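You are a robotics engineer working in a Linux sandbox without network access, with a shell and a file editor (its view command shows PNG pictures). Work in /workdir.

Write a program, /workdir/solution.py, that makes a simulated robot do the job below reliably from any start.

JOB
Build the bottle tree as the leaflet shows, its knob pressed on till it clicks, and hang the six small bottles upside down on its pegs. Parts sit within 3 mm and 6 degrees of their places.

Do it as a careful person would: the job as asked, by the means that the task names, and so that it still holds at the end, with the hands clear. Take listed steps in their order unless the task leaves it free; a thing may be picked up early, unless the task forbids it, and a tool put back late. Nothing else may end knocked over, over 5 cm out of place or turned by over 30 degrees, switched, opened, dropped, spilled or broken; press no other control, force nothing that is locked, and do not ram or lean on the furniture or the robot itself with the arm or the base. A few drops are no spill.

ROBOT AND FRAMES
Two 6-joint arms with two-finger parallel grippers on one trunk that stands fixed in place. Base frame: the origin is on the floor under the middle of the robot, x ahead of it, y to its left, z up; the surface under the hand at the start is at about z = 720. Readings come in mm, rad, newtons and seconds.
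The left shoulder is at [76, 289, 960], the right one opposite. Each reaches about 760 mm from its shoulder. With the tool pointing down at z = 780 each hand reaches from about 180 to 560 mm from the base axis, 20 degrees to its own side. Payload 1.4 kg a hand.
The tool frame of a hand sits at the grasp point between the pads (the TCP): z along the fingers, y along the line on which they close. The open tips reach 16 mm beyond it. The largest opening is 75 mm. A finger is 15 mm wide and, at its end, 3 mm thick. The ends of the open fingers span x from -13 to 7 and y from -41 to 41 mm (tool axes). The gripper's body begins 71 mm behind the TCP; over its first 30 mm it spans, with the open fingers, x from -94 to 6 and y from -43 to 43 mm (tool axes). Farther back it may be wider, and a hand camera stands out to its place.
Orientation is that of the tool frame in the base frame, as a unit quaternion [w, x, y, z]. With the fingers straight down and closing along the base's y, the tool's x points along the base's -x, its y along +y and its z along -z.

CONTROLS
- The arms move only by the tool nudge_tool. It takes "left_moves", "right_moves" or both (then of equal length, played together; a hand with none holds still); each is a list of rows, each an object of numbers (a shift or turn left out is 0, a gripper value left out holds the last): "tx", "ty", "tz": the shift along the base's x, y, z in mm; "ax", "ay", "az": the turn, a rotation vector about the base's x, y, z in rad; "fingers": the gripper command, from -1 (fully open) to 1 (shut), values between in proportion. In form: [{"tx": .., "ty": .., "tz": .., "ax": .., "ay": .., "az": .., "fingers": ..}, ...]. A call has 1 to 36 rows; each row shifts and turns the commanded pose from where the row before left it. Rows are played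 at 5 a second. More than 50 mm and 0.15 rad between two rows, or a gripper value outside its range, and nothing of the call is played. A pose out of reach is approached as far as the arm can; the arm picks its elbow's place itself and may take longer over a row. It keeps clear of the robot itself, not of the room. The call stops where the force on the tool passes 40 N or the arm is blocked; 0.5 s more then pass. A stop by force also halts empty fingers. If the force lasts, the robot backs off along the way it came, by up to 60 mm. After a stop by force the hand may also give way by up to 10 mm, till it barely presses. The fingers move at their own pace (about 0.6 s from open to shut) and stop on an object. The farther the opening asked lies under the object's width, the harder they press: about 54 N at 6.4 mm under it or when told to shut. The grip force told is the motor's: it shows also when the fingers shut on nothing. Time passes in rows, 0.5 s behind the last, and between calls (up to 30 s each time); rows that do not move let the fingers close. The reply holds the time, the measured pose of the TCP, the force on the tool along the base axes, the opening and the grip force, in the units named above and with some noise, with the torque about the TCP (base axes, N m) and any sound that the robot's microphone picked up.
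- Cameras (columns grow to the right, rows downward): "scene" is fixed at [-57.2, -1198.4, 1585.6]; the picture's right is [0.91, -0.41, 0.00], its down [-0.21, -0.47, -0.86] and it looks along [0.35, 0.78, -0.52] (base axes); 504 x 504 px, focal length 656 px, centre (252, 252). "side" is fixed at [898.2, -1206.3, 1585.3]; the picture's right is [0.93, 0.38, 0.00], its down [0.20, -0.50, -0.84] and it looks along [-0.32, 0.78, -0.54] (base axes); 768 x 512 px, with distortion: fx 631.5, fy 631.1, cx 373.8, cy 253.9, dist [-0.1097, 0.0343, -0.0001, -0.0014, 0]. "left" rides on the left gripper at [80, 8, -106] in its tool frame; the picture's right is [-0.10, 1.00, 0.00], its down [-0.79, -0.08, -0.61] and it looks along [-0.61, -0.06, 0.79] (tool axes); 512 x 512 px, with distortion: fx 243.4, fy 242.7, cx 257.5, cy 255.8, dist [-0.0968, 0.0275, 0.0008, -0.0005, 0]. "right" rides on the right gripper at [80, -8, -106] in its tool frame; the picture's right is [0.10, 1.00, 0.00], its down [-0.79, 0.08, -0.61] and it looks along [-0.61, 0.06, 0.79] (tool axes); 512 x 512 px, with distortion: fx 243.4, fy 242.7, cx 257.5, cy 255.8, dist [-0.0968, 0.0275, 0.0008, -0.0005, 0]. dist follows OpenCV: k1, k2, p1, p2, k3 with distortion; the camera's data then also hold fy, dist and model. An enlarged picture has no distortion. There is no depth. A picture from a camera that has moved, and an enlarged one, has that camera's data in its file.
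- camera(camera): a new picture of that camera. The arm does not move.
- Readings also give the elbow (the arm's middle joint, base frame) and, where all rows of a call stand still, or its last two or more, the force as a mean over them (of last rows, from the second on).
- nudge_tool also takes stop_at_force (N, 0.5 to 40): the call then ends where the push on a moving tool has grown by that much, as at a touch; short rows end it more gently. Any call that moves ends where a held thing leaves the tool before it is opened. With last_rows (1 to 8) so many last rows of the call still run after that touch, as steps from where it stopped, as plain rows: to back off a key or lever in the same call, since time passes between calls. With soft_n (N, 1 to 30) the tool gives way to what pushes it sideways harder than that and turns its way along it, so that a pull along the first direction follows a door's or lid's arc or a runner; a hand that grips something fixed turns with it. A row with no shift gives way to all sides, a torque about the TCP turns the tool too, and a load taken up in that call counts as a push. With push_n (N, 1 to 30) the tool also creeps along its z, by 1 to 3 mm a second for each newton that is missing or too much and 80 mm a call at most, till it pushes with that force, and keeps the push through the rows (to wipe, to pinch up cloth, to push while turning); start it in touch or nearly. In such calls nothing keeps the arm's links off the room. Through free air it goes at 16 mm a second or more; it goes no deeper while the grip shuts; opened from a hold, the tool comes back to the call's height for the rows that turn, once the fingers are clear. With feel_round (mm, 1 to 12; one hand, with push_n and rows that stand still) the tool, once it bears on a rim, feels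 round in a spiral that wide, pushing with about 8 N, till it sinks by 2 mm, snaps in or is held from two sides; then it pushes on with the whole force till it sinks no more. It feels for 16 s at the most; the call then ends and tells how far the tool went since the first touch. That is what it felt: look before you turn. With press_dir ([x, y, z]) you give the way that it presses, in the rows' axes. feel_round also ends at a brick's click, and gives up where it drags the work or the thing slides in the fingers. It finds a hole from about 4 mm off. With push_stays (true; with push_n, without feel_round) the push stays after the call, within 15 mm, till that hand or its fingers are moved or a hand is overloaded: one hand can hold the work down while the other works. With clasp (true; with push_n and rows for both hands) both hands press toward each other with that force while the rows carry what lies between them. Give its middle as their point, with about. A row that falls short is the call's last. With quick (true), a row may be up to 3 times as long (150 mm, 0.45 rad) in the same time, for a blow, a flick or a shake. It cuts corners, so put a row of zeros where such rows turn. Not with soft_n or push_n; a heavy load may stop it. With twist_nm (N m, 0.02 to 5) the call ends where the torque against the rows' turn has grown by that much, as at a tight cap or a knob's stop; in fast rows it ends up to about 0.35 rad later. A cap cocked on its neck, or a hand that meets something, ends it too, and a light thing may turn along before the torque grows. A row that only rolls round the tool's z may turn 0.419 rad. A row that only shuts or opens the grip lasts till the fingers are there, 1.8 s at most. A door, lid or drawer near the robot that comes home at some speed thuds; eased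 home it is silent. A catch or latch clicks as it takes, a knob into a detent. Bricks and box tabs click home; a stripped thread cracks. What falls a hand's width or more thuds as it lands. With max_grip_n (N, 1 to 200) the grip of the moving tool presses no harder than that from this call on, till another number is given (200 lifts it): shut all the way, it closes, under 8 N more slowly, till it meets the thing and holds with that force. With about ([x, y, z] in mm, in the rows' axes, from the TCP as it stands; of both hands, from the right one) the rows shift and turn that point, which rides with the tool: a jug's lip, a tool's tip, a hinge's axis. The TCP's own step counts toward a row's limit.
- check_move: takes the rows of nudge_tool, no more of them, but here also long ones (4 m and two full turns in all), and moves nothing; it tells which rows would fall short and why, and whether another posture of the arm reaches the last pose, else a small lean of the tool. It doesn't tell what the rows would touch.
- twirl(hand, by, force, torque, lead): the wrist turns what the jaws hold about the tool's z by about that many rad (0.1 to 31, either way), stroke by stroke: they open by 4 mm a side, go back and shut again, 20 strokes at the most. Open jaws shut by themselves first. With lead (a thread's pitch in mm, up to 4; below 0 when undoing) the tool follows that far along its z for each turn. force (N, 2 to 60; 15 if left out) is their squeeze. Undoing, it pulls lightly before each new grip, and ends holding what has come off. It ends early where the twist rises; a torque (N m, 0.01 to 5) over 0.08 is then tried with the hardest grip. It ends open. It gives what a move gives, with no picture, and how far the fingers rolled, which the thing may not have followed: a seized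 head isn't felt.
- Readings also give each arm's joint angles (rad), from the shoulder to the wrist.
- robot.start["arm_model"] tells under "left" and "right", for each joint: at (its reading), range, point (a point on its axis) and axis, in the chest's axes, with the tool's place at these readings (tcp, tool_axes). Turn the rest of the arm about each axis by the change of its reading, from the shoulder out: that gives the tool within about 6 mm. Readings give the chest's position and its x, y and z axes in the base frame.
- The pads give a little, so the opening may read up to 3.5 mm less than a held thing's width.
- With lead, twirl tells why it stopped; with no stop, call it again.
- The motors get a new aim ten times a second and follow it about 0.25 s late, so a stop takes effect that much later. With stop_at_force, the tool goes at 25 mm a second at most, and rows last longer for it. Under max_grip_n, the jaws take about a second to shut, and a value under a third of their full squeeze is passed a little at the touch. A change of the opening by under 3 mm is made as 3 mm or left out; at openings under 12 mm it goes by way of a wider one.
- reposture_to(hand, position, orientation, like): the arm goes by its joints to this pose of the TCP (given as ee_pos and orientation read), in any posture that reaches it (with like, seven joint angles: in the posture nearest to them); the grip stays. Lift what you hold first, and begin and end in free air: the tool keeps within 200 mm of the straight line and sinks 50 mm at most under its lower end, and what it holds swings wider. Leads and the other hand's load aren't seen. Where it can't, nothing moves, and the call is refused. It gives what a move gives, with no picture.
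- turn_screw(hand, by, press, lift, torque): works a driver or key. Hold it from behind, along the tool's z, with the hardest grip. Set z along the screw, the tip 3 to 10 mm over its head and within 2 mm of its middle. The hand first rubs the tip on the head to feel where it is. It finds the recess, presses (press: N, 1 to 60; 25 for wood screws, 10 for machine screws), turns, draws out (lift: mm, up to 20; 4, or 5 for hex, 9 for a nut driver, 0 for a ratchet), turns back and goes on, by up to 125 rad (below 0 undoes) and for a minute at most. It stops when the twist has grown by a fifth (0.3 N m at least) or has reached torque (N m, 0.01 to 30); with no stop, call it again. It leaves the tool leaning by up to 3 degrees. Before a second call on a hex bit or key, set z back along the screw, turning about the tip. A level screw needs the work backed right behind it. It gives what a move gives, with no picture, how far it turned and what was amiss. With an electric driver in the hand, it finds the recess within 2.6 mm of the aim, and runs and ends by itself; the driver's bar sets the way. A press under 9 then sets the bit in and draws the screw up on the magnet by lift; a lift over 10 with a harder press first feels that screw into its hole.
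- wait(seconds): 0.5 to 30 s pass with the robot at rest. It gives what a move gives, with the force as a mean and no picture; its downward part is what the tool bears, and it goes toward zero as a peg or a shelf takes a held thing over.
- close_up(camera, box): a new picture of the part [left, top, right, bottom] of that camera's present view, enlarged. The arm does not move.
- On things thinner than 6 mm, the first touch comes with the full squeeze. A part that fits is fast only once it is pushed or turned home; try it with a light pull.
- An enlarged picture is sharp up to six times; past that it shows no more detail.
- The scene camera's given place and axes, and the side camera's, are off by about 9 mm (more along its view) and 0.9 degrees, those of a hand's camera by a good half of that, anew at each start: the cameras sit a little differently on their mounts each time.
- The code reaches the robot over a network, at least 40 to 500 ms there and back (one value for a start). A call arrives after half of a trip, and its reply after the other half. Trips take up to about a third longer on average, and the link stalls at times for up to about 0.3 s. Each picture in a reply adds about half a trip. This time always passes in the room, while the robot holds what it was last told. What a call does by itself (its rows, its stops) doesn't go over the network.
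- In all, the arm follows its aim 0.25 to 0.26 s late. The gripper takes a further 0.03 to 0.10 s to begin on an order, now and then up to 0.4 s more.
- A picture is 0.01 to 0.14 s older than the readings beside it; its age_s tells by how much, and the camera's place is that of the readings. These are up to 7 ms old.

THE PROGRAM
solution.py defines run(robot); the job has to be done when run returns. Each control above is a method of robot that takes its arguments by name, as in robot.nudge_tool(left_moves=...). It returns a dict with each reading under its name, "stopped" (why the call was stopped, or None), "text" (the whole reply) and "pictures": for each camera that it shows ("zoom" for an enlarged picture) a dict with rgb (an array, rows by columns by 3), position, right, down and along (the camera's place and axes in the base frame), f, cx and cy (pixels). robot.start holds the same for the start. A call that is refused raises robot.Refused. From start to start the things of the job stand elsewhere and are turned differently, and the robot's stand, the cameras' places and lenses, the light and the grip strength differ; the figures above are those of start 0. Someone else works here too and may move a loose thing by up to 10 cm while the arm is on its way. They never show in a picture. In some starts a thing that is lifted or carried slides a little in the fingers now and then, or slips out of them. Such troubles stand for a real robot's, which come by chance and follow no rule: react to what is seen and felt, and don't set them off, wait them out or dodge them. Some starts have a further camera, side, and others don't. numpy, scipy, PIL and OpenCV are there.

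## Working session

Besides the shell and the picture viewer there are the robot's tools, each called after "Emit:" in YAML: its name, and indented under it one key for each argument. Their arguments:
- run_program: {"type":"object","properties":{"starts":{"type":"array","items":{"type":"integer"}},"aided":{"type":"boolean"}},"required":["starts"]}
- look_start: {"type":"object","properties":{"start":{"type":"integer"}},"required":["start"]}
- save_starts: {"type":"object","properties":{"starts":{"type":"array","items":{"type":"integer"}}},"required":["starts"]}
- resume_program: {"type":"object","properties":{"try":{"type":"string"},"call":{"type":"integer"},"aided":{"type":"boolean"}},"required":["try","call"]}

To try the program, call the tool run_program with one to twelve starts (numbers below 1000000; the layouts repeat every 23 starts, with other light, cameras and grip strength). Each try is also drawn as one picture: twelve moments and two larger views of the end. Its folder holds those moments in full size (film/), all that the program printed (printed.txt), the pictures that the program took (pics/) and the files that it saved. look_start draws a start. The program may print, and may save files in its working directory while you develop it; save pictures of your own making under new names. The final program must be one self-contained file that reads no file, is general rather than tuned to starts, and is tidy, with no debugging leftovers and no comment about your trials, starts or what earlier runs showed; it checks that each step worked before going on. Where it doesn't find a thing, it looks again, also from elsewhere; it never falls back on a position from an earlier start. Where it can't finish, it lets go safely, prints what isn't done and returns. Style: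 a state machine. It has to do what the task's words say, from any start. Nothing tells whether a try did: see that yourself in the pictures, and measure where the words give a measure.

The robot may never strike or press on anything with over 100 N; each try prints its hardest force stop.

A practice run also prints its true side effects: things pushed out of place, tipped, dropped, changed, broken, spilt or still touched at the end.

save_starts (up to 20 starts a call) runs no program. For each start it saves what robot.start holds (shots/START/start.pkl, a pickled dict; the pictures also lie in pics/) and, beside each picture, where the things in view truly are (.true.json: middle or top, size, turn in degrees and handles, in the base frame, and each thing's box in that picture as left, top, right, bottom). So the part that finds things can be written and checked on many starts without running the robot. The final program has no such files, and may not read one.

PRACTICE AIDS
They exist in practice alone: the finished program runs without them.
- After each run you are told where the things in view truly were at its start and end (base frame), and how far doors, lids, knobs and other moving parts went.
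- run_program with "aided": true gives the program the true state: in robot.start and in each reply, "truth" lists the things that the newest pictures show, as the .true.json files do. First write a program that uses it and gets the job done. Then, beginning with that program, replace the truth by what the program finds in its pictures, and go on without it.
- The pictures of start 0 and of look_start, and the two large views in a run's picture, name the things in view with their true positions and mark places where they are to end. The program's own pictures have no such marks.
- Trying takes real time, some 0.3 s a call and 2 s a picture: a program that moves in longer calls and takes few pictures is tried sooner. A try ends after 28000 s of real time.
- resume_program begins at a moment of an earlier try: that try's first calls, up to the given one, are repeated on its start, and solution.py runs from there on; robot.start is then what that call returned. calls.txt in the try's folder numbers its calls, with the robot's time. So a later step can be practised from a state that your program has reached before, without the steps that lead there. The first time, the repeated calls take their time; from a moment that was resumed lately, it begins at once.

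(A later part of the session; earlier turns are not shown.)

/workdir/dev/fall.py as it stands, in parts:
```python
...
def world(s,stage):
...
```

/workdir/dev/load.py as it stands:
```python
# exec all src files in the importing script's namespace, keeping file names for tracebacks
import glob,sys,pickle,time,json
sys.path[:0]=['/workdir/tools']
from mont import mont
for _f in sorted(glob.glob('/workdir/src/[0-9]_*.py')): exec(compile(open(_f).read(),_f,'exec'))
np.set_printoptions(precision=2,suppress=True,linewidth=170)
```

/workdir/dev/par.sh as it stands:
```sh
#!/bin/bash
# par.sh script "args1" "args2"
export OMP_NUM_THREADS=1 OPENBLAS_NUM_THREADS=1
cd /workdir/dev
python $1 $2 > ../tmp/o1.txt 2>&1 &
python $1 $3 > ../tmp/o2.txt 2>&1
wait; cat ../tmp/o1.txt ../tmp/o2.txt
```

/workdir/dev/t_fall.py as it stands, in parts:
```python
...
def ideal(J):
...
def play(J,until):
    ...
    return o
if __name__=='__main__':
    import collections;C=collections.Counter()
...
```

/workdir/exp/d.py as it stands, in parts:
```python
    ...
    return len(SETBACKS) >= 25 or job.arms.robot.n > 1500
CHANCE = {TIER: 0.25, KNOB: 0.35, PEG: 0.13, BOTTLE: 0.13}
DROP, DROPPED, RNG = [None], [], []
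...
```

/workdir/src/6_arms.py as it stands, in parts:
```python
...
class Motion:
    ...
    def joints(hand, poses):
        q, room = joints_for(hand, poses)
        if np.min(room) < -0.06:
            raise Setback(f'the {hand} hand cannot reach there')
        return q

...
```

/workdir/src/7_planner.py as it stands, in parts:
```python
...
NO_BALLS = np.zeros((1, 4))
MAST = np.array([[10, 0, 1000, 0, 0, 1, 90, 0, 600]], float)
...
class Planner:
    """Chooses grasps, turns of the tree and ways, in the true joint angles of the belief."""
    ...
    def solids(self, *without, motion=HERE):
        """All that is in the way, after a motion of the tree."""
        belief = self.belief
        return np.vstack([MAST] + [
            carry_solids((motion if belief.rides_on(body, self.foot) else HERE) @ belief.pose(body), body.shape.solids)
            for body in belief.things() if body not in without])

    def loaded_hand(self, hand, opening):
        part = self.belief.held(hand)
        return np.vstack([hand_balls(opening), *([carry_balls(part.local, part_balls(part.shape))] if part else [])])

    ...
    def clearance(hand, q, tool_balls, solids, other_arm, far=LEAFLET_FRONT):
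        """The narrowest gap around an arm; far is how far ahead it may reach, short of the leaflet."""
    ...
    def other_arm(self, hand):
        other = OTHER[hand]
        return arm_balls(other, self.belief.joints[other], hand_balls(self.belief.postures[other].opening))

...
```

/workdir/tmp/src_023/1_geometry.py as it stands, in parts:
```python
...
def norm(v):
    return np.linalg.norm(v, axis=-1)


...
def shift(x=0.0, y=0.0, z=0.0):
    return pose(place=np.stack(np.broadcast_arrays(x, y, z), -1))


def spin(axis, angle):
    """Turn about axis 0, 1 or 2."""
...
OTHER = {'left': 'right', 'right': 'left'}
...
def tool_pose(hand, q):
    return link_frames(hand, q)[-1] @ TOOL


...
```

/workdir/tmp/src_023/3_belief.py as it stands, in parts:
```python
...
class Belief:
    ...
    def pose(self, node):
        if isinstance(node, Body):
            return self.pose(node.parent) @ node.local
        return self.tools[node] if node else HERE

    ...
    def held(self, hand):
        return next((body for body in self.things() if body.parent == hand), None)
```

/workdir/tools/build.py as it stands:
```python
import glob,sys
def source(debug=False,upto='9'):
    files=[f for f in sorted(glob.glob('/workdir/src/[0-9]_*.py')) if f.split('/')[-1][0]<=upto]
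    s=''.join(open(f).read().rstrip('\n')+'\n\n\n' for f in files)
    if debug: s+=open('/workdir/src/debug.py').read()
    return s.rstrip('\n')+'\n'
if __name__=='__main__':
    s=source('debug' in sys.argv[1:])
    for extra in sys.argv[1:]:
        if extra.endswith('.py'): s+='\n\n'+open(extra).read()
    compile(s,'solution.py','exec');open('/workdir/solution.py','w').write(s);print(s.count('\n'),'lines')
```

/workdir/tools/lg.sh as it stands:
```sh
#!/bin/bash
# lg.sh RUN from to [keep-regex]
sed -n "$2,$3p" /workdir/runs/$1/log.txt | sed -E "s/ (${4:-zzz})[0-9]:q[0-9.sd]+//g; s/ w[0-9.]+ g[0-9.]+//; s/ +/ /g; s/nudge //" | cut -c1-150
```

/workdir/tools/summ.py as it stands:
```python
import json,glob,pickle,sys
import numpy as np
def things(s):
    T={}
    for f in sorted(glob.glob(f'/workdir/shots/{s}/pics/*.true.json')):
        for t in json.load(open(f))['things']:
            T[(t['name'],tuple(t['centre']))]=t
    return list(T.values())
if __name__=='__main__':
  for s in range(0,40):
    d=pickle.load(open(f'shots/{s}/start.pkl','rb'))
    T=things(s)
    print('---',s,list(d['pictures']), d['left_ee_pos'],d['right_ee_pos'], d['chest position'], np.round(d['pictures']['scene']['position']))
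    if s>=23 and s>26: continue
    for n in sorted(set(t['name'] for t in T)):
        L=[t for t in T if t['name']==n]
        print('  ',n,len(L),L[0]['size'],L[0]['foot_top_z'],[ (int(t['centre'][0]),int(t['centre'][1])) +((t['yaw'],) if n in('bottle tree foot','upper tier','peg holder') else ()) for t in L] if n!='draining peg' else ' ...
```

```bash
cd /workdir/dev && grep -n "def layout" -A16 t_plan.py && cat > t_synth.py <<'E'
import fall,t_plan
from t_fall import *
real=t_plan.layout
def synth(seed):
    rng=np.random.default_rng(seed)
    while True:
        A,B,C=[real(int(s)) for s in rng.integers(0,23,3)]
        c=C['foot'][:3,3]+np.r_[rng.uniform(-20,20,2),0]
        def mv(T,src,yaw=0):
            U=T@spin(2,yaw);U[:3,3]=c+T[:3,3]-src['foot'][:3,3]+np.r_[rng.uniform(-12,12,2),0];return U
        L={'foot':shift(*c)@spin(2,rng.uniform(0,7)),'holder':mv(A['holder'],A,rng.uniform(-.3,.3)),'tier':mv(A['tier'],A,rng.uniform(0,7)),'knob':mv(A['knob'],A),'bottles':[mv(T,B) for T in B['bottles']]}
        P=np.array([T[:2,3] for T in (L['foot'],L['holder'],L['tier'],L['knob'],*L['bottles'])]);r=np.array([135,70,55,25]+[33]*6)
        D=norm(P[:,None]-P)-r[:,None]-r+1000*np.eye(10)
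        reach=np.minimum(norm(P-(60,300)),norm(P-(60,-300)))
        if D.min()>20 and reach[4:].max()<770 and reach[:4].max()<660 and P[:,0].min()>275 and P[1,0]>315 and P[:,0].max()<830 and P[:4,0].max()<690: return L
fall.layout=synth
if __name__=='__main__':
  for s in range(int(sys.argv[1]),int(sys.argv[2])):
    J,_=world(s,0);J.gathered=0;ideal(J);t0=time.time();o=play(J,lambda:False)
    if '!' in o or 'inspect' not in o or o.count('put_')>o.count('gath')+1:
        L=synth(s)
        print(s,o.replace('fetc:','').replace(' appr','.').replace(' hand','>').replace('turn','T').replace(' ',''),'%.0fs'%(time.time()-t0),*[L[n][:2,3].round() for n in('foot','holder','tier','knob')],flush=True)
E
timeout 570 ./par.sh t_synth.py "0 35" "35 70" | cut -c1-260
```

```text
3:def layout(s):
4-    T=things(s);g=lambda n:[t for t in T if t['name']==n];P=lambda t,y=0:shift(*t['centre'][:2],720)@spin(2,(t['yaw']+y)*DEG)
5-    t=g('upper tier')[0]
6-    return dict(foot=P(g('bottle tree foot')[0],30),holder=P(g('peg holder')[0]),bottles=[P(t) for t in g('small sauce bottle')],tier=P(t,-30),knob=P(g('top knob')[0]))
7-class Rb:
8-    start=pickle.load(open('/workdir/shots/0/start.pkl','rb'))
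9-def test(s,stop=None):
10-    J=Job(Rb);B=J.belief;P=J.planner;L=layout(s);Z=np.eye(6)*1e-6;t0=time.time();J.sought=[]
11-    for n in('foot','holder','tier','knob'): B.put(getattr(J,n),None,L[n],Z)
12-    for b,T in zip(J.bottles,L['bottles']): B.put(b,None,T,Z)
13-    for b,T in zip(J.pegs,HOLES): B.put(b,J.holder,T,Z)
14-    J.eyes.look=lambda *a:None
15-    def go(h,q,op=OPEN,plan=True):
16-        if plan:
17-            try: n=len(paced(h,P.way(h,q,op),BRISK))
18-            except Setback: print('[noway]',h,B.pose(h)[:3,3],tool_pose(h,q)[:3,3],[b.shape.name for b in B.things() if b.parent==h]);n=0
19-            rows.append(n)
18 l.r.r.r.Tl.l.Tl.Tl.!thereisnofreewayf!thereisnofreewayf!thereisnofreewayfr>.r>.Tr>.r>.Tr>.TTr>.inspect 17s [529.   2.] [380. 296.] [540. 266.] [336. 133.]
31 lput_r.lput_r.r.r.Tl.l.r.Tl.r>.Tr>.Tr>.r>.Tr>.Tr>.inspect 9s [605. -89.] [504. 150.] [672. 148.] [666. 413.]
40 l.l.r.r.l.l.r.r.r>.r>.!thereisnofreewayf!thereisnofreewayfTr>.r>.Tr>.Tr>.inspect 16s [447. -89.] [356. 155.] [524. 137.] [486. 412.]
```

```bash
cd /workdir/dev && cat > t_noway.py <<'E'
from t_synth import *
import traceback
old=Planner.way
def way(self,hand,goal,opening):
    try: return old(self,hand,goal,opening)
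    except Setback:
        B=self.belief;ends=np.array([B.joints[hand],goal])
        print([f.name for f in traceback.extract_stack()[-5:-1]],hand,B.held(hand) and B.held(hand).shape.name,*ends,*tool_pose(hand,ends)[:,:3,3],'other',B.pose(OTHER[hand])[:3,3],
          self.clearance(hand,ends,self.loaded_hand(hand,opening),self.solids(B.held(hand)),self.other_arm(hand)),self.clearance(hand,ends,self.loaded_hand(hand,opening),MAST,NO_BALLS))
        raise
Planner.way=way
for s in map(int,sys.argv[1:]):
    J,_=world(s,0);J.gathered=0;ideal(J);play(J,lambda:False)
E
./par.sh t_noway.py 18 40
```

```text
['play', 'fetch', 'take', 'travel'] right None [-0.24 -0.36  0.42  1.09  0.32 -0.61] [ 0.3   0.9  -0.04 -0.59  0.19 -0.05] [ 300. -330. 1020.] [674.08 -83.12 871.67] other [ 300.  330. 1020.] [78.94  9.36] [78.94 61.12]
['play', 'fetch', 'take', 'travel'] right None [-0.24 -0.36  0.42  1.09  0.32 -0.61] [ 0.3   0.9  -0.04 -0.59  0.19 -0.05] [ 300. -330. 1020.] [674.08 -83.12 871.67] other [ 300.  330. 1020.] [78.94  9.36] [78.94 61.12]
['play', 'fetch', 'take', 'travel'] right None [-0.24 -0.36  0.42  1.09  0.32 -0.61] [ 0.3   0.9  -0.04 -0.59  0.19 -0.05] [ 300. -330. 1020.] [674.08 -83.12 871.67] other [ 300.  330. 1020.] [78.94  9.36] [78.94 61.12]
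['play', 'fetch', 'take', 'travel'] left None [-0.31  0.55  0.05  0.12 -0.63 -0.3 ] [-1.11  0.86  0.05 -0.65  0.12 -0.03] [520.56  40.22 931.41] [ 362.64 -260.61  871.67] other [ 300. -330. 1020.] [23.37 25.19] [94.7  34.15]
['play', 'fetch', 'take', 'travel'] left None [-0.31  0.55  0.05  0.12 -0.63 -0.3 ] [-1.11  0.86  0.05 -0.65  0.12 -0.03] [520.56  40.22 931.41] [ 362.64 -260.61  871.67] other [ 300. -330. 1020.] [23.37 25.19] [94.7  34.15]
```

```bash
cd /workdir && export OMP_NUM_THREADS=1 OPENBLAS_NUM_THREADS=1 && sed -i 's/BOTTLE: 0.13/BOTTLE: 0.08/' exp/d.py && (cd dev && timeout 500 python t_smoke.py 2>&1 | grep -c Traceback); python tools/build.py debug exp/d.py && cp -r src tmp/src_024
```

```text
0
2840 lines
```

Emit:
run_program:
  starts: [184,186,187,189,192,194,197,198]

```text
start 184: the program ran to its end; ended at 1019 s after 739 calls; force stops 0; side effects: none; picture: runs/024_start184/film.png
truly, at the start (base frame, mm): bottle tree foot middle [429.0, -71.0, 785.0], turned -94.0 degrees; upper tier middle [678.0, 439.0, 768.0], turned 0.0 degrees; draining peg middle [327.0, 248.0, 785.0], turned -89.0 degrees; small sauce bottle middle [641.0, -126.0, 800.0], turned 43.0 degrees; draining peg middle [377.0, 249.0, 785.0], turned -89.0 degrees; small sauce bottle middle [473.0, -391.0, 800.0], turned 170.0 degrees; draining peg middle [328.0, 198.0, 785.0], turned -89.0 degrees; small sauce bottle middle [674.0, -347.0, 800.0], turned 139.0 degrees; draining peg middle [378.0, 199.0, 785.0], turned -89.0 degrees; small sauce bottle middle [395.0, -287.0, 800.0], turned 154.0 degrees; draining peg middle [329.0, 148.0, 785.0], turned -89.0 degrees; small sauce bottle middle [489.0, -278.0, 800.0], turned -141.0 degrees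; draining peg middle [379.0, 149.0, 785.0], turned -89.0 degrees; small sauce bottle middle [618.0, -531.0, 800.0], turned 17.0 degrees; top knob middle [648.0, 152.0, 738.0], turned 50.0 degrees; peg holder middle [353.0, 199.0, 740.0], turned -89.0 degrees
truly, at the end (base frame, mm): bottle tree foot middle [418.0, -70.0, 785.0], turned 92.0 degrees; upper tier middle [407.0, -71.0, 878.0], turned 92.0 degrees; small sauce bottle middle [522.0, -66.0, 853.0], turned 176.0 degrees; small sauce bottle middle [474.0, -157.0, 956.0], turned 133.0 degrees; small sauce bottle middle [315.0, -74.0, 956.0], turned -96.0 degrees; small sauce bottle middle [363.0, 18.0, 853.0], turned -94.0 degrees; small sauce bottle middle [369.0, -162.0, 853.0], turned -151.0 degrees; small sauce bottle middle [467.0, 21.0, 956.0], turned -53.0 degrees; top knob middle [418.0, -70.0, 933.0], turned -157.0 degrees; peg holder middle [353.0, 197.0, 740.0], turned -88.0 degrees
The bottle tree is built and the six bottles hang on it.
calls 739 t 1019 cpu 88 {'survey': 1, 'turn': 7, 'fetch': 14, 'enter': 14, 'regrip': 0, 'put_down': 0, 'check': 14} []

start 186: the program ran to its end; ended at 1464 s after 797 calls; force stops 0; side effects: none; picture: runs/024_start186/film.png
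truly, at the start (base frame, mm): bottle tree foot middle [586.0, -46.0, 785.0], turned 168.0 degrees; upper tier middle [365.0, -33.0, 768.0], turned 102.0 degrees; draining peg middle [472.0, 308.0, 785.0], turned -103.0 degrees; small sauce bottle middle [484.0, -313.0, 800.0], turned 109.0 degrees; draining peg middle [521.0, 297.0, 785.0], turned -103.0 degrees; small sauce bottle middle [456.0, -589.0, 800.0], turned 156.0 degrees; draining peg middle [460.0, 260.0, 785.0], turned -103.0 degrees; small sauce bottle middle [685.0, -328.0, 800.0], turned 96.0 degrees; draining peg middle [509.0, 248.0, 785.0], turned -103.0 degrees; small sauce bottle middle [624.0, -432.0, 800.0], turned 141.0 degrees; draining peg middle [449.0, 211.0, 785.0], turned -103.0 degrees; small sauce bottle middle [493.0, -415.0, 800.0], turned -84.0 degrees; draining peg middle [497.0, 199.0, 785.0], turned -103.0 degrees; small sauce bottle middle [365.0, -470.0, 800.0], turned -11.0 degrees; top knob middle [665.0, 277.0, 738.0], turned -75.0 degrees; peg holder middle [485.0, 254.0, 740.0], turned -103.0 degrees
truly, at the end (base frame, mm): bottle tree foot middle [509.0, -29.0, 785.0], turned -130.0 degrees; upper tier middle [498.0, -32.0, 878.0], turned 111.0 degrees; small sauce bottle middle [491.0, -131.0, 853.0], turned 85.0 degrees; draining peg middle [561.0, -71.0, 918.0], turned -78.0 degrees; small sauce bottle middle [525.0, 74.0, 956.0], turned 152.0 degrees; small sauce bottle middle [606.0, 7.0, 853.0], turned -69.0 degrees; small sauce bottle middle [429.0, 37.0, 853.0], turned -21.0 degrees; small sauce bottle middle [412.0, -66.0, 955.0], turned 171.0 degrees; small sauce bottle middle [589.0, -94.0, 955.0], turned 19.0 degrees; top knob middle [509.0, -28.0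, 933.0], turned -8.0 degrees; peg holder middle [487.0, 252.0, 740.0], turned -103.0 degrees
The bottle tree is built and the six bottles hang on it.
calls 797 t 1461 cpu 95 {'survey': 2, 'turn': 7, 'fetch': 15, 'enter': 14, 'regrip': 1, 'put_down': 0, 'check': 15} ['DROP peg', 'drop']

start 187: the program ran to its end; ended at 1619 s after 988 calls; force stops 0; side effects: bt bottle1 broken; picture: runs/024_start187/film.png
truly, at the start (base frame, mm): bottle tree foot middle [486.0, -38.0, 785.0], turned -76.0 degrees; upper tier middle [511.0, 234.0, 768.0], turned 91.0 degrees; draining peg middle [314.0, 294.0, 785.0], turned -74.0 degrees; small sauce bottle middle [689.0, -48.0, 800.0], turned 110.0 degrees; draining peg middle [363.0, 308.0, 785.0], turned -74.0 degrees; small sauce bottle middle [514.0, -353.0, 800.0], turned -100.0 degrees; draining peg middle [328.0, 246.0, 785.0], turned -74.0 degrees; small sauce bottle middle [445.0, -242.0, 800.0], turned -170.0 degrees; draining peg middle [376.0, 260.0, 785.0], turned -74.0 degrees; small sauce bottle middle [606.0, -252.0, 800.0], turned 68.0 degrees; draining peg middle [341.0, 198.0, 785.0], turned -74.0 degrees; small sauce bottle middle [702.0, -352.0, 800.0], turned 122.0 degrees; draining peg middle [390.0, 211.0, 785.0], turned -74.0 degrees; small sauce bottle middle [573.0, -487.0, 800.0], turned 158.0 degrees; top knob middle [537.0, 425.0, 738.0], turned -136.0 degrees; peg holder middle [352.0, 253.0, 740.0], turned -74.0 degrees
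truly, at the end (base frame, mm): bottle tree foot middle [486.0, -27.0, 785.0], turned -2.0 degrees; upper tier middle [474.0, -30.0, 880.0], turned 118.0 degrees; draining peg middle [538.0, -57.0, 925.0], turned -110.0 degrees; small sauce bottle middle [398.0, 28.0, 853.0], turned 38.0 degrees; small sauce bottle middle [1660.0, -10129.0, -59922.0], turned -126.0 degrees; small sauce bottle middle [482.0, -131.0, 853.0], turned 159.0 degrees; small sauce bottle middle [577.0, 22.0, 853.0], turned -174.0 degrees; small sauce bottle middle [484.0, 83.0, 951.0], turned -161.0 degrees; small sauce bottle middle [389.0, -69.0, 956.0], turned 132.0 degrees; top knob middle [482.0, -22.0, 934.0], turned -109.0 degrees; peg holder middle [353.0, 251.0, 740.0], turned -74.0 degrees
Not done: the upper bottles; the bottle is not to be seen.
calls 988 t 1618 cpu 347 {'survey': 3, 'turn': 3, 'fetch': 14, 'enter': 13, 'regrip': 0, 'put_down': 0, 'check': 13} ['DROP bottle', 'drop', 'the bottle is not to be seen', 'the bottle is not to be seen']

start 189: the program ran to its end; ended at 927 s after 652 calls; force stops 0; side effects: none; picture: runs/024_start189/film.png
truly, at the start (base frame, mm): bottle tree foot middle [427.0, 4.0, 785.0], turned -105.0 degrees; upper tier middle [523.0, 480.0, 768.0], turned -37.0 degrees; draining peg middle [465.0, 330.0, 785.0], turned -94.0 degrees; small sauce bottle middle [756.0, 5.0, 800.0], turned -163.0 degrees; draining peg middle [515.0, 327.0, 785.0], turned -94.0 degrees; small sauce bottle middle [572.0, -244.0, 800.0], turned 0.0 degrees; draining peg middle [462.0, 280.0, 785.0], turned -94.0 degrees; small sauce bottle middle [697.0, -210.0, 800.0], turned 130.0 degrees; draining peg middle [512.0,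 277.0, 785.0], turned -94.0 degrees; small sauce bottle middle [441.0, -259.0, 800.0], turned 14.0 degrees; draining peg middle [459.0, 230.0, 785.0], turned -94.0 degrees; small sauce bottle middle [685.0, -420.0, 800.0], turned -83.0 degrees; draining peg middle [509.0, 227.0, 785.0], turned -94.0 degrees; small sauce bottle middle [545.0, -389.0, 800.0], turned -107.0 degrees; top knob middle [398.0, 482.0, 738.0], turned -113.0 degrees; peg holder middle [487.0, 278.0, 740.0], turned -94.0 degrees
truly, at the end (base frame, mm): bottle tree foot middle [414.0, -4.0, 785.0], turned 93.0 degrees; upper tier middle [403.0, -4.0, 878.0], turned 93.0 degrees; small sauce bottle middle [458.0, 88.0, 956.0], turned 160.0 degrees; small sauce bottle middle [517.0, 1.0, 853.0], turned -71.0 degrees; small sauce bottle middle [367.0, -96.0, 853.0], turned 99.0 degrees; small sauce bottle middle [358.0, 84.0, 853.0], turned 3.0 degrees; small sauce bottle middle [470.0, -90.0, 956.0], turned -33.0 degrees; small sauce bottle middle [311.0, -9.0, 955.0], turned 54.0 degrees; top knob middle [414.0, -4.0, 933.0], turned 9.0 degrees; peg holder middle [486.0, 277.0, 740.0], turned -92.0 degrees
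The bottle tree is built and the six bottles hang on it.
calls 652 t 926 cpu 83 {'survey': 1, 'turn': 3, 'fetch': 15, 'enter': 14, 'regrip': 0, 'put_down': 1, 'check': 14} []

start 192: the program ran to its end; ended at 1763 s after 1245 calls; force stops 0; side effects: bt bottle0 broken; picture: runs/024_start192/film.png
truly, at the start (base frame, mm): bottle tree foot middle [537.0, -128.0, 785.0], turned -93.0 degrees; upper tier middle [613.0, 333.0, 768.0], turned 11.0 degrees; draining peg middle [448.0, 193.0, 785.0], turned -121.0 degrees; small sauce bottle middle [498.0, -357.0, 800.0], turned 171.0 degrees; draining peg middle [491.0, 167.0, 785.0], turned -121.0 degrees; small sauce bottle middle [488.0, -513.0, 800.0], turned 96.0 degrees; draining peg middle [423.0, 150.0, 785.0], turned -121.0 degrees; small sauce bottle middle [412.0, -607.0, 800.0], turned -74.0 degrees; draining peg middle [466.0, 124.0, 785.0], turned -121.0 degrees; small sauce bottle middle [650.0, -345.0, 800.0], turned 139.0 degrees; draining peg middle [397.0, 107.0, 785.0], turned -121.0 degrees; small sauce bottle middle [592.0, -573.0, 800.0], turned 115.0 degrees; draining peg middle [440.0, 81.0, 785.0], turned -121.0 degrees; small sauce bottle middle [398.0, -507.0, 800.0], turned 71.0 degrees; top knob middle [601.0, 116.0, 738.0], turned -1.0 degrees; peg holder middle [444.0, 137.0, 740.0], turned -121.0 degrees
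truly, at the end (base frame, mm): bottle tree foot middle [494.0, -167.0, 785.0], turned -17.0 degrees; upper tier middle [482.0, -167.0, 880.0], turned 103.0 degrees; small sauce bottle middle [732.0, -10419.0, -59936.0], turned 79.0 degrees; draining peg middle [538.0, -210.0, 925.0], turned 66.0 degrees; small sauce bottle middle [422.0, -92.0, 853.0], turned -91.0 degrees; small sauce bottle middle [392.0, -182.0, 958.0], turned -29.0 degrees; small sauce bottle middle [464.0, -267.0, 853.0], turned -43.0 degrees; small sauce bottle middle [595.0, -143.0, 853.0], turned 120.0 degrees; small sauce bottle middle [520.0, -60.0, 951.0], turned -167.0 degrees; top knob middle [492.0, -161.0, 934.0], turned 109.0 degrees; peg holder middle [442.0, 138.0, 740.0], turned -123.0 degrees
Not done: the upper bottles; the bottle is not to be seen.
calls 1245 t 1763 cpu 449 {'survey': 11, 'turn': 4, 'fetch': 21, 'enter': 13, 'regrip': 0, 'put_down': 3, 'check': 14} ['DROP upper tier', 'drop', 'the foot is not where it was', 'DROP knob', 'drop', 'DROP peg', 'drop', 'there is no free way for the right arm', 'the peg is not where it was', 'DROP peg', 'drop', 'DROP peg', 'drop', 'DROP bottle', 'drop', 'the bottle is not where it was', 'the bottle is not to be seen', 'the bottle is not to be seen']

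start 194: the program ran to its end; ended at 1237 s after 811 calls; force stops 0; side effects: none; picture: runs/024_start194/film.png
truly, at the start (base frame, mm): bottle tree foot middle [447.0, -109.0, 785.0], turned -5.0 degrees; upper tier middle [612.0, 94.0, 768.0], turned 158.0 degrees; draining peg middle [423.0, 208.0, 785.0], turned -74.0 degrees; small sauce bottle middle [332.0, -421.0, 800.0], turned -155.0 degrees; draining peg middle [471.0, 223.0, 785.0], turned -74.0 degrees; small sauce bottle middle [435.0, -519.0, 800.0], turned 71.0 degrees; draining peg middle [437.0, 161.0, 785.0], turned -74.0 degrees; small sauce bottle middle [285.0, -648.0, 800.0], turned -85.0 degrees; draining peg middle [485.0, 175.0, 785.0], turned -74.0 degrees; small sauce bottle middle [312.0, -511.0, 800.0], turned 21.0 degrees; draining peg middle [451.0, 113.0, 785.0], turned -74.0 degrees; small sauce bottle middle [451.0, -398.0, 800.0], turned -144.0 degrees; draining peg middle [499.0, 127.0, 785.0], turned -74.0 degrees; small sauce bottle middle [648.0, -364.0, 800.0], turned -145.0 degrees; top knob middle [608.0, 216.0, 738.0], turned -112.0 degrees; peg holder middle [461.0, 168.0, 740.0], turned -74.0 degrees
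truly, at the end (base frame, mm): bottle tree foot middle [468.0, -54.0, 785.0], turned -149.0 degrees; upper tier middle [474.0, -44.0, 878.0], turned -29.0 degrees; small sauce bottle middle [415.0, 35.0, 853.0], turned -126.0 degrees; small sauce bottle middle [520.0, 35.0, 955.0], turned 171.0 degrees; small sauce bottle middle [365.0, -56.0, 956.0], turned -25.0 degrees; small sauce bottle middle [522.0, -143.0, 955.0], turned -141.0 degrees; small sauce bottle middle [417.0, -144.0, 853.0], turned -33.0 degrees; small sauce bottle middle [572.0, -54.0, 853.0], turned 2.0 degrees; top knob middle [468.0, -54.0, 933.0], turned 84.0 degrees; peg holder middle [461.0, 167.0, 740.0], turned -73.0 degrees
The bottle tree is built and the six bottles hang on it.
calls 811 t 1236 cpu 122 {'survey': 3, 'turn': 5, 'fetch': 16, 'enter': 15, 'regrip': 1, 'put_down': 0, 'check': 15} ['DROP upper tier', 'drop', 'the upper tier does not go onto its seat', 'the knob is not where it was']

start 197: the program ran to its end; ended at 1152 s after 868 calls; force stops 0; side effects: none; picture: runs/024_start197/film.png
truly, at the start (base frame, mm): bottle tree foot middle [485.0, -162.0, 785.0], turned -171.0 degrees; upper tier middle [617.0, 98.0, 768.0], turned -162.0 degrees; draining peg middle [418.0, 191.0, 785.0], turned -100.0 degrees; small sauce bottle middle [408.0, -378.0, 800.0], turned 136.0 degrees; draining peg middle [468.0, 182.0, 785.0], turned -100.0 degrees; small sauce bottle middle [358.0, -493.0, 800.0], turned -159.0 degrees; draining peg middle [410.0, 141.0, 785.0], turned -100.0 degrees; small sauce bottle middle [604.0, -602.0, 800.0], turned 40.0 degrees; draining peg middle [459.0, 133.0, 785.0], turned -100.0 degrees; small sauce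 bottle middle [499.0, -430.0, 800.0], turned 41.0 degrees; draining peg middle [401.0, 92.0, 785.0], turned -100.0 degrees; small sauce bottle middle [710.0, -217.0, 800.0], turned -147.0 degrees; draining peg middle [450.0, 84.0, 785.0], turned -100.0 degrees; small sauce bottle middle [822.0, -227.0, 800.0], turned 79.0 degrees; top knob middle [616.0, 330.0, 738.0], turned 44.0 degrees; peg holder middle [434.0, 137.0, 740.0], turned -100.0 degrees
truly, at the end (base frame, mm): bottle tree foot middle [453.0, -136.0, 785.0], turned -119.0 degrees; upper tier middle [460.0, -139.0, 881.0], turned -119.0 degrees; draining peg middle [505.0, -165.0, 926.0], turned -107.0 degrees; small sauce bottle middle [454.0, -239.0, 853.0], turned 175.0 degrees; small sauce bottle middle [355.0, -183.0, 952.0], turned 98.0 degrees; small sauce bottle middle [443.0, -28.0, 953.0], turned -114.0 degrees; small sauce bottle middle [362.0, -86.0, 853.0], turned -69.0 degrees; small sauce bottle middle [542.0, -83.0, 853.0], turned 77.0 degrees; small sauce bottle middle [822.0, -227.0, 800.0], turned 79.0 degrees; top knob middle [446.0, -132.0, 935.0], turned -56.0 degrees; peg holder middle [436.0, 137.0, 740.0], turned -101.0 degrees
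Not done: the upper bottles; neither hand can take the bottle.
calls 868 t 1152 cpu 106 {'survey': 10, 'turn': 4, 'fetch': 20, 'enter': 14, 'regrip': 0, 'put_down': 5, 'check': 13} ['DROP bottle', 'drop', 'DROP knob', 'drop', 'DROP peg', 'drop', 'the peg does not go home', 'neither hand can take the bottle', 'neither hand can take the bottle', 'neither hand can take the bottle', 'neither hand can take the bottle', 'neither hand can take the bottle']

start 198: the program ran to its end; ended at 1049 s after 652 calls; force stops 0; side effects: none; picture: runs/024_start198/film.png
truly, at the start (base frame, mm): bottle tree foot middle [413.0, 3.0, 785.0], turned 1.0 degrees; upper tier middle [564.0, 248.0, 768.0], turned -3.0 degrees; draining peg middle [404.0, 314.0, 785.0], turned -89.0 degrees; small sauce bottle middle [416.0, -250.0, 800.0], turned -35.0 degrees; draining peg middle [454.0, 316.0, 785.0], turned -89.0 degrees; small sauce bottle middle [635.0, -106.0, 800.0], turned 167.0 degrees; draining peg middle [405.0, 264.0, 785.0], turned -89.0 degrees; small sauce bottle middle [486.0, -330.0, 800.0], turned 103.0 degrees; draining peg middle [455.0, 266.0, 785.0], turned -89.0 degrees; small sauce bottle middle [600.0, 137.0, 800.0], turned -95.0 degrees; draining peg middle [407.0, 214.0, 785.0], turned -89.0 degrees; small sauce bottle middle [609.0, -324.0, 800.0], turned 171.0 degrees; draining peg middle [457.0, 216.0, 785.0], turned -89.0 degrees; small sauce bottle middle [337.0, -378.0, 800.0], turned 144.0 degrees; top knob middle [389.0, 470.0, 738.0], turned -172.0 degrees; peg holder middle [430.0, 265.0, 740.0], turned -89.0 degrees
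truly, at the end (base frame, mm): bottle tree foot middle [403.0, -13.0, 785.0], turned -150.0 degrees; upper tier middle [409.0, -23.0, 878.0], turned -151.0 degrees; small sauce bottle middle [352.0, 76.0, 853.0], turned 38.0 degrees; small sauce bottle middle [352.0, -103.0, 853.0], turned 91.0 degrees; small sauce bottle middle [455.0, -103.0, 955.0], turned -176.0 degrees; small sauce bottle middle [507.0, -13.0, 853.0], turned -78.0 degrees; small sauce bottle middle [300.0, -13.0, 955.0], turned -87.0 degrees; small sauce bottle middle [456.0, 75.0, 956.0], turned 158.0 degrees; top knob middle [404.0, -13.0, 933.0], turned -37.0 degrees; peg holder middle [430.0, 264.0, 740.0], turned -89.0 degrees
The bottle tree is built and the six bottles hang on it.
calls 652 t 1047 cpu 90 {'survey': 1, 'turn': 3, 'fetch': 14, 'enter': 14, 'regrip': 0, 'put_down': 0, 'check': 14} []
```

```bash
cd /workdir; tools/lg.sh 024_start197 18 150 'peg|hold|knob|tier|foot' | grep -v "^ #.* [lr][12] p\|trim"
```

```text
 find knob0 True [614.4 340.4 720. ] yaw 0 up 1.00
== choose @14 t13 cpu13 
 #15 look scene f444 bott0:q0.98 bott1:q1.00 bott2:q0.95 bott3:q0.91 bott4:q0.95 bott5:q0.95
== gather @15 t13 cpu13 
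== fetch @15 t13 cpu13 right bott0
 #16 t30 l9 p[ 303.8 331. 1016.8] F[ 3.4 -1.3 2.4]
 #17 t33 r13 p[ 646.6 -231.3 835.6] F[-6.6 -1.3 1.3]
 #18 look right f243 bott0:q0.80s20d3 bott1:q0.82d2
 #19 t36 r8 p[ 714.7 -215.6 828.5] F[-11. -1.5 0.9]
 #20 look right f941 bott0:q0.93s17
 #25 t42 r7 p[ 718.6 -210.9 895.1] F[-1.3 -0.6 -6.2]
== choose @25 t42 cpu13 
== put_down @25 t42 cpu13 
 #26 t47 r17 p[ 520.1 -514.9 888. ] F[-0.1 -0.8 1.2]
 #27 look right f243 bott0:q0.91s9d3 bott1:q0.94 bott3:q0.90 bott5:q0.97d2
 #28 t50 r11 p[ 528. -515.4 840.3] F[ 0.2 -0.7 0.8]
 #31 t54 r7 p[ 468.6 -529.6 871.7] F[ 4.9 -3.5 -2.4]
 #32 look right f243 bott0:q0.90d4 bott1:q0.95 bott3:q0.88s13 bott4:q0.91d2 bott5:q0.96
== choose @32 t54 cpu14 
 #33 look scene f444 bott0:q0.96 bott1:q1.00 bott2:q0.95 bott3:q0.86 bott4:q0.95 bott5:q0.91
== gather @33 t54 cpu14 
== fetch @33 t54 cpu14 right bott3
 #34 t58 r11 p[ 456.6 -406.9 885. ] F[ 5.8 -2.6 -0.5]
 #35 look right f243 bott0:q0.90s10 bott1:q0.95 bott2:q0.95 bott3:q0.98 bott5:q0.88
 #36 t60 r7 p[ 502.3 -423.6 832. ] F[-5.8 1.7 1.8]
 #37 look right f296 bott3:q0.88
 #42 t67 r7 p[ 506.3 -424.7 893.1] F[-1.2 0.1 -5. ]
== choose @42 t67 cpu15 
== put_down @42 t67 cpu15 
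 ** DROPPED bott3 0 7
 !! SETBACK drop
== recover @44 t70 cpu15 
 #45 t70 repos r0 p[ 510.2 -422.5 897.1] F[-0.4 0.8 -1.8]
== choose @45 t70 cpu15 
 #46 look scene f444 bott0:q0.83 bott1:q1.00 bott2:q0.97 bott4:q0.94 bott5:q0.93
== survey @46 t70 cpu15 
 settled foot0 [ 0.2 -0.6 -0.1 -0. 0. -5.6]
 confirm foot0 True
 confirm hold0 True
 confirm tier0 True
 confirm bott0 True
 confirm bott1 True
 confirm bott2 True
 find bott3 True [ 515. -421.1 720. ] yaw -0 up 1.00
 confirm bott4 True
 confirm bott5 True
 confirm knob0 True
== choose @50 t70 cpu17 
 #51 look scene f444 bott0:q0.95 bott1:q1.00 bott2:q0.95 bott3:q0.87 bott4:q0.94 bott5:q0.92
== gather @51 t70 cpu17 
== fetch @51 t70 cpu17 right bott3
 #52 t76 r6 p[ 449.8 -408.9 880.7] F[ 0.8 -1. 3.3]
 #53 look right f243 bott0:q0.92 bott1:q0.94 bott2:q0.90 bott3:q0.98s9 bott4:q0.94 bott5:q0.84
 #54 t78 r7 p[ 501.6 -420.8 833.8] F[-4.5 1. 0.5]
 #55 look right f296 bott3:q0.88
 #58 t83 r7 p[ 502.4 -423.5 891.1] F[-0.2 0.5 -5.5]
== choose @58 t83 cpu18 
== put_down @58 t83 cpu18 
 #59 t85 r8 p[ 545. -392.1 891.2] F[-7.7 3.6 -2.9]
 #60 look right f243 bott1:q0.82 bott3:q0.83d2
 #61 t88 r11 p[ 548.1 -392.9 837.1] F[0.5 1.2 2. ]
 #64 t93 r7 p[ 500.6 -407.4 885.9] F[ 6.5 -2. 0. ]
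 #65 look right f243 bott0:q0.89 bott1:q0.95 bott2:q0.73 bott3:q0.95d3
== choose @65 t93 cpu18 
 #66 look scene f444 bott0:q1.00 bott1:q1.00 bott2:q0.97 bott3:q0.89 bott4:q0.94 bott5:q0.94
== gather @66 t93 cpu19 
== fetch @66 t93 cpu19 right bott3
 #67 t96 r10 p[ 503.6 -369.3 887.3] F[ 6. -0.3 -0.6]
 #68 look right f243 bott0:q0.83 bott1:q0.88 bott2:q0.77 bott3:q0.97 bott5:q0.98
 #69 t99 r7 p[ 544.1 -394.3 834.1] F[-6.7 2.6 0.9]
 #70 look right f299 bott3:q0.90
 #73 t104 r7 p[ 547.6 -396.3 893.6] F[-0.9 0.6 -5.4]
== choose @73 t104 cpu19 
== put_down @73 t104 cpu19 
 #74 t105 r4 p[ 542.4 -395.3 893.1] F[-1.6 -1.5 -4.9]
 #75 look right f243 bott0:q0.89 bott1:q0.94 bott3:q0.84 bott5:q0.90
 #76 t108 r12 p[ 545. -393.7 837.4] F[ 0.3 -1.2 2.3]
 #79 t113 r7 p[ 503.2 -366.1 885. ] F[ 6. -0.8 -1.3]
 #80 look right f243 bott0:q0.82 bott1:q0.94 bott2:q0.86 bott3:q0.96d3 bott5:q0.94
== choose @80 t113 cpu19 
 #81 look scene f444 bott0:q1.00 bott1:q1.00 bott2:q0.97 bott3:q0.87 bott4:q0.95 bott5:q0.92
== fetch @81 t113 cpu20 left tier0
 #82 t117 r12 p[ 284.5 -331.1 1011.9] F[1.9 2. 0.8]
 #83 t120 l13 p[585.1 159.5 846.5] F[-8.2 0.6 1.3]
 #84 look left f243 bott0:q0.78 bott1:q0.93s11 bott2:q0.88 bott3:q0.73 bott4:q0.81 bott5:q0.98
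 #85 t123 l8 p[615.7 108.1 805.8] F[-9.2 1.9 2.1]
 #86 look left f372
 #89 t128 l7 p[614.8 104.2 860.2] F[-0.2 0.5 -4.9]
== choose @89 t128 cpu20 
== approach @89 t128 cpu20 left tier0
 #90 t131 l12 p[ 486. -164.1 957.9] F[-9.1 10.1 -5.7]
 #91 look left f243 bott1:q0.93s16 bott2:q0.91d9 bott4:q0.79d13
 confirm foot0 True
 miss [ 8.3 7.6 30.9 2.7 -1.4 0.3] sd [0.4 0.6 0.4]
 #96 t134 l5 p[ 481.4 -170.5 955.2] F[ 9.7 -8.5 0.8]
 #100 look right f1421
 #100 look scene f2662
 #100 look side f3366
 #100 look left f517
== enter @100 t134 cpu22 
 #105 look left f515
```

```bash
cd /workdir && for r in 187 192; do n=$(grep -n "DROPPED bott" runs/024_start$r/log.txt | cut -d: -f1); tools/lg.sh 024_start$r $((n-8)) $((n+6)) 'peg|hold|knob|tier|foot'; echo; done; grep -n "crash\|thud" runs/024_start1{87,92}/log.txt | cut -c1-160
```

```text
 #609 t1025 r2 p[ 510.3 -354.4 867.4] F[-4.1 0.9 0.8]
 trim [-5.5 -0.3 -0.6 -0.3 -0.8 0. ] -> [ 1.6 -0.2 -2.2 -0.2 1. 0.5]
 #610 t1026 r1 p[ 509.9 -354.1 866.9] F[-4. 1.8 -1.3]
 #611 t1028 r7 p[ 511.6 -354.1 926.7] F[ 1.5 -0.4 -5.9]
== choose @611 t1028 cpu68 
== hand_over @611 t1028 cpu68 
 #612 t1033 r15 p[ 427.2 -252.3 1064.5] F[-0.6 -1.2 3.2] heard: crash
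 #613 t1034 r1 p[ 427.4 -250.8 1065.9] F[-0.7 -1.1 3. ]
 ** DROPPED bott2 13 22
 !! SETBACK drop
== recover @613 t1034 cpu69 
 #614 t1036 repos r0 p[ 428.3 -251.3 1068. ] F[ 0.1 -0.1 0.5]
== choose @614 t1036 cpu69 
 #615 look scene f626 bott3:q0.93
== survey @615 t1036 cpu69 

 #662 look right f302 bott1:q0.77s16
 trim [-1.7 0. -1.1 -0.1 -0.4 0.2] -> [-1.7 0. -1.1 -0.1 -0.4 0.2]
 #663 t976 r1 p[ 500.2 -356.8 855.3] F[-4.7 0.1 2.4]
 #664 t978 r7 p[ 500.1 -356.2 909.5] F[-0.6 0.1 -4.8]
== choose @664 t978 cpu149 
== hand_over @664 t978 cpu149 
 #665 t985 r22 p[ 370.8 -150.9 1011.1] F[-0.5 -1.3 3.2] heard: crash
 #666 t986 r1 p[ 371.8 -150.3 1012.2] F[-1. -0.8 2.2]
 ** DROPPED bott1 20 23
 !! SETBACK drop
== recover @666 t986 cpu150 
 #667 t987 repos r0 p[ 371.8 -150.4 1013.8] F[-1. 0.4 -2.2]
== choose @667 t987 cpu150 
 #668 look scene f692 bott2:q0.86d7 bott3:q0.86 bott4:q0.83 bott5:q0.93
== survey @668 t987 cpu150 

runs/024_start187/log.txt:963:  #612 t1033 nudge r15 p[ 427.2 -252.3 1064.5] F[-0.6 -1.2  3.2] w41.1 g0.0 heard: crash
runs/024_start192/log.txt:137:  #89 t144 nudge r13 p[ 489.3 -179.5  988. ] F[5.6 2.3 1.6] w55.0 g0.1 heard: thud
runs/024_start192/log.txt:638:  #401 t573 nudge r20 p[ 426.3 -285.   991.9] F[-1.   0.   2.8] w29.4 g0.1 heard: thud
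runs/024_start192/log.txt:1001:  #665 t985 nudge r22 p[ 370.8 -150.9 1011.1] F[-0.5 -1.3  3.2] w41.0 g0.1 heard: crash
```

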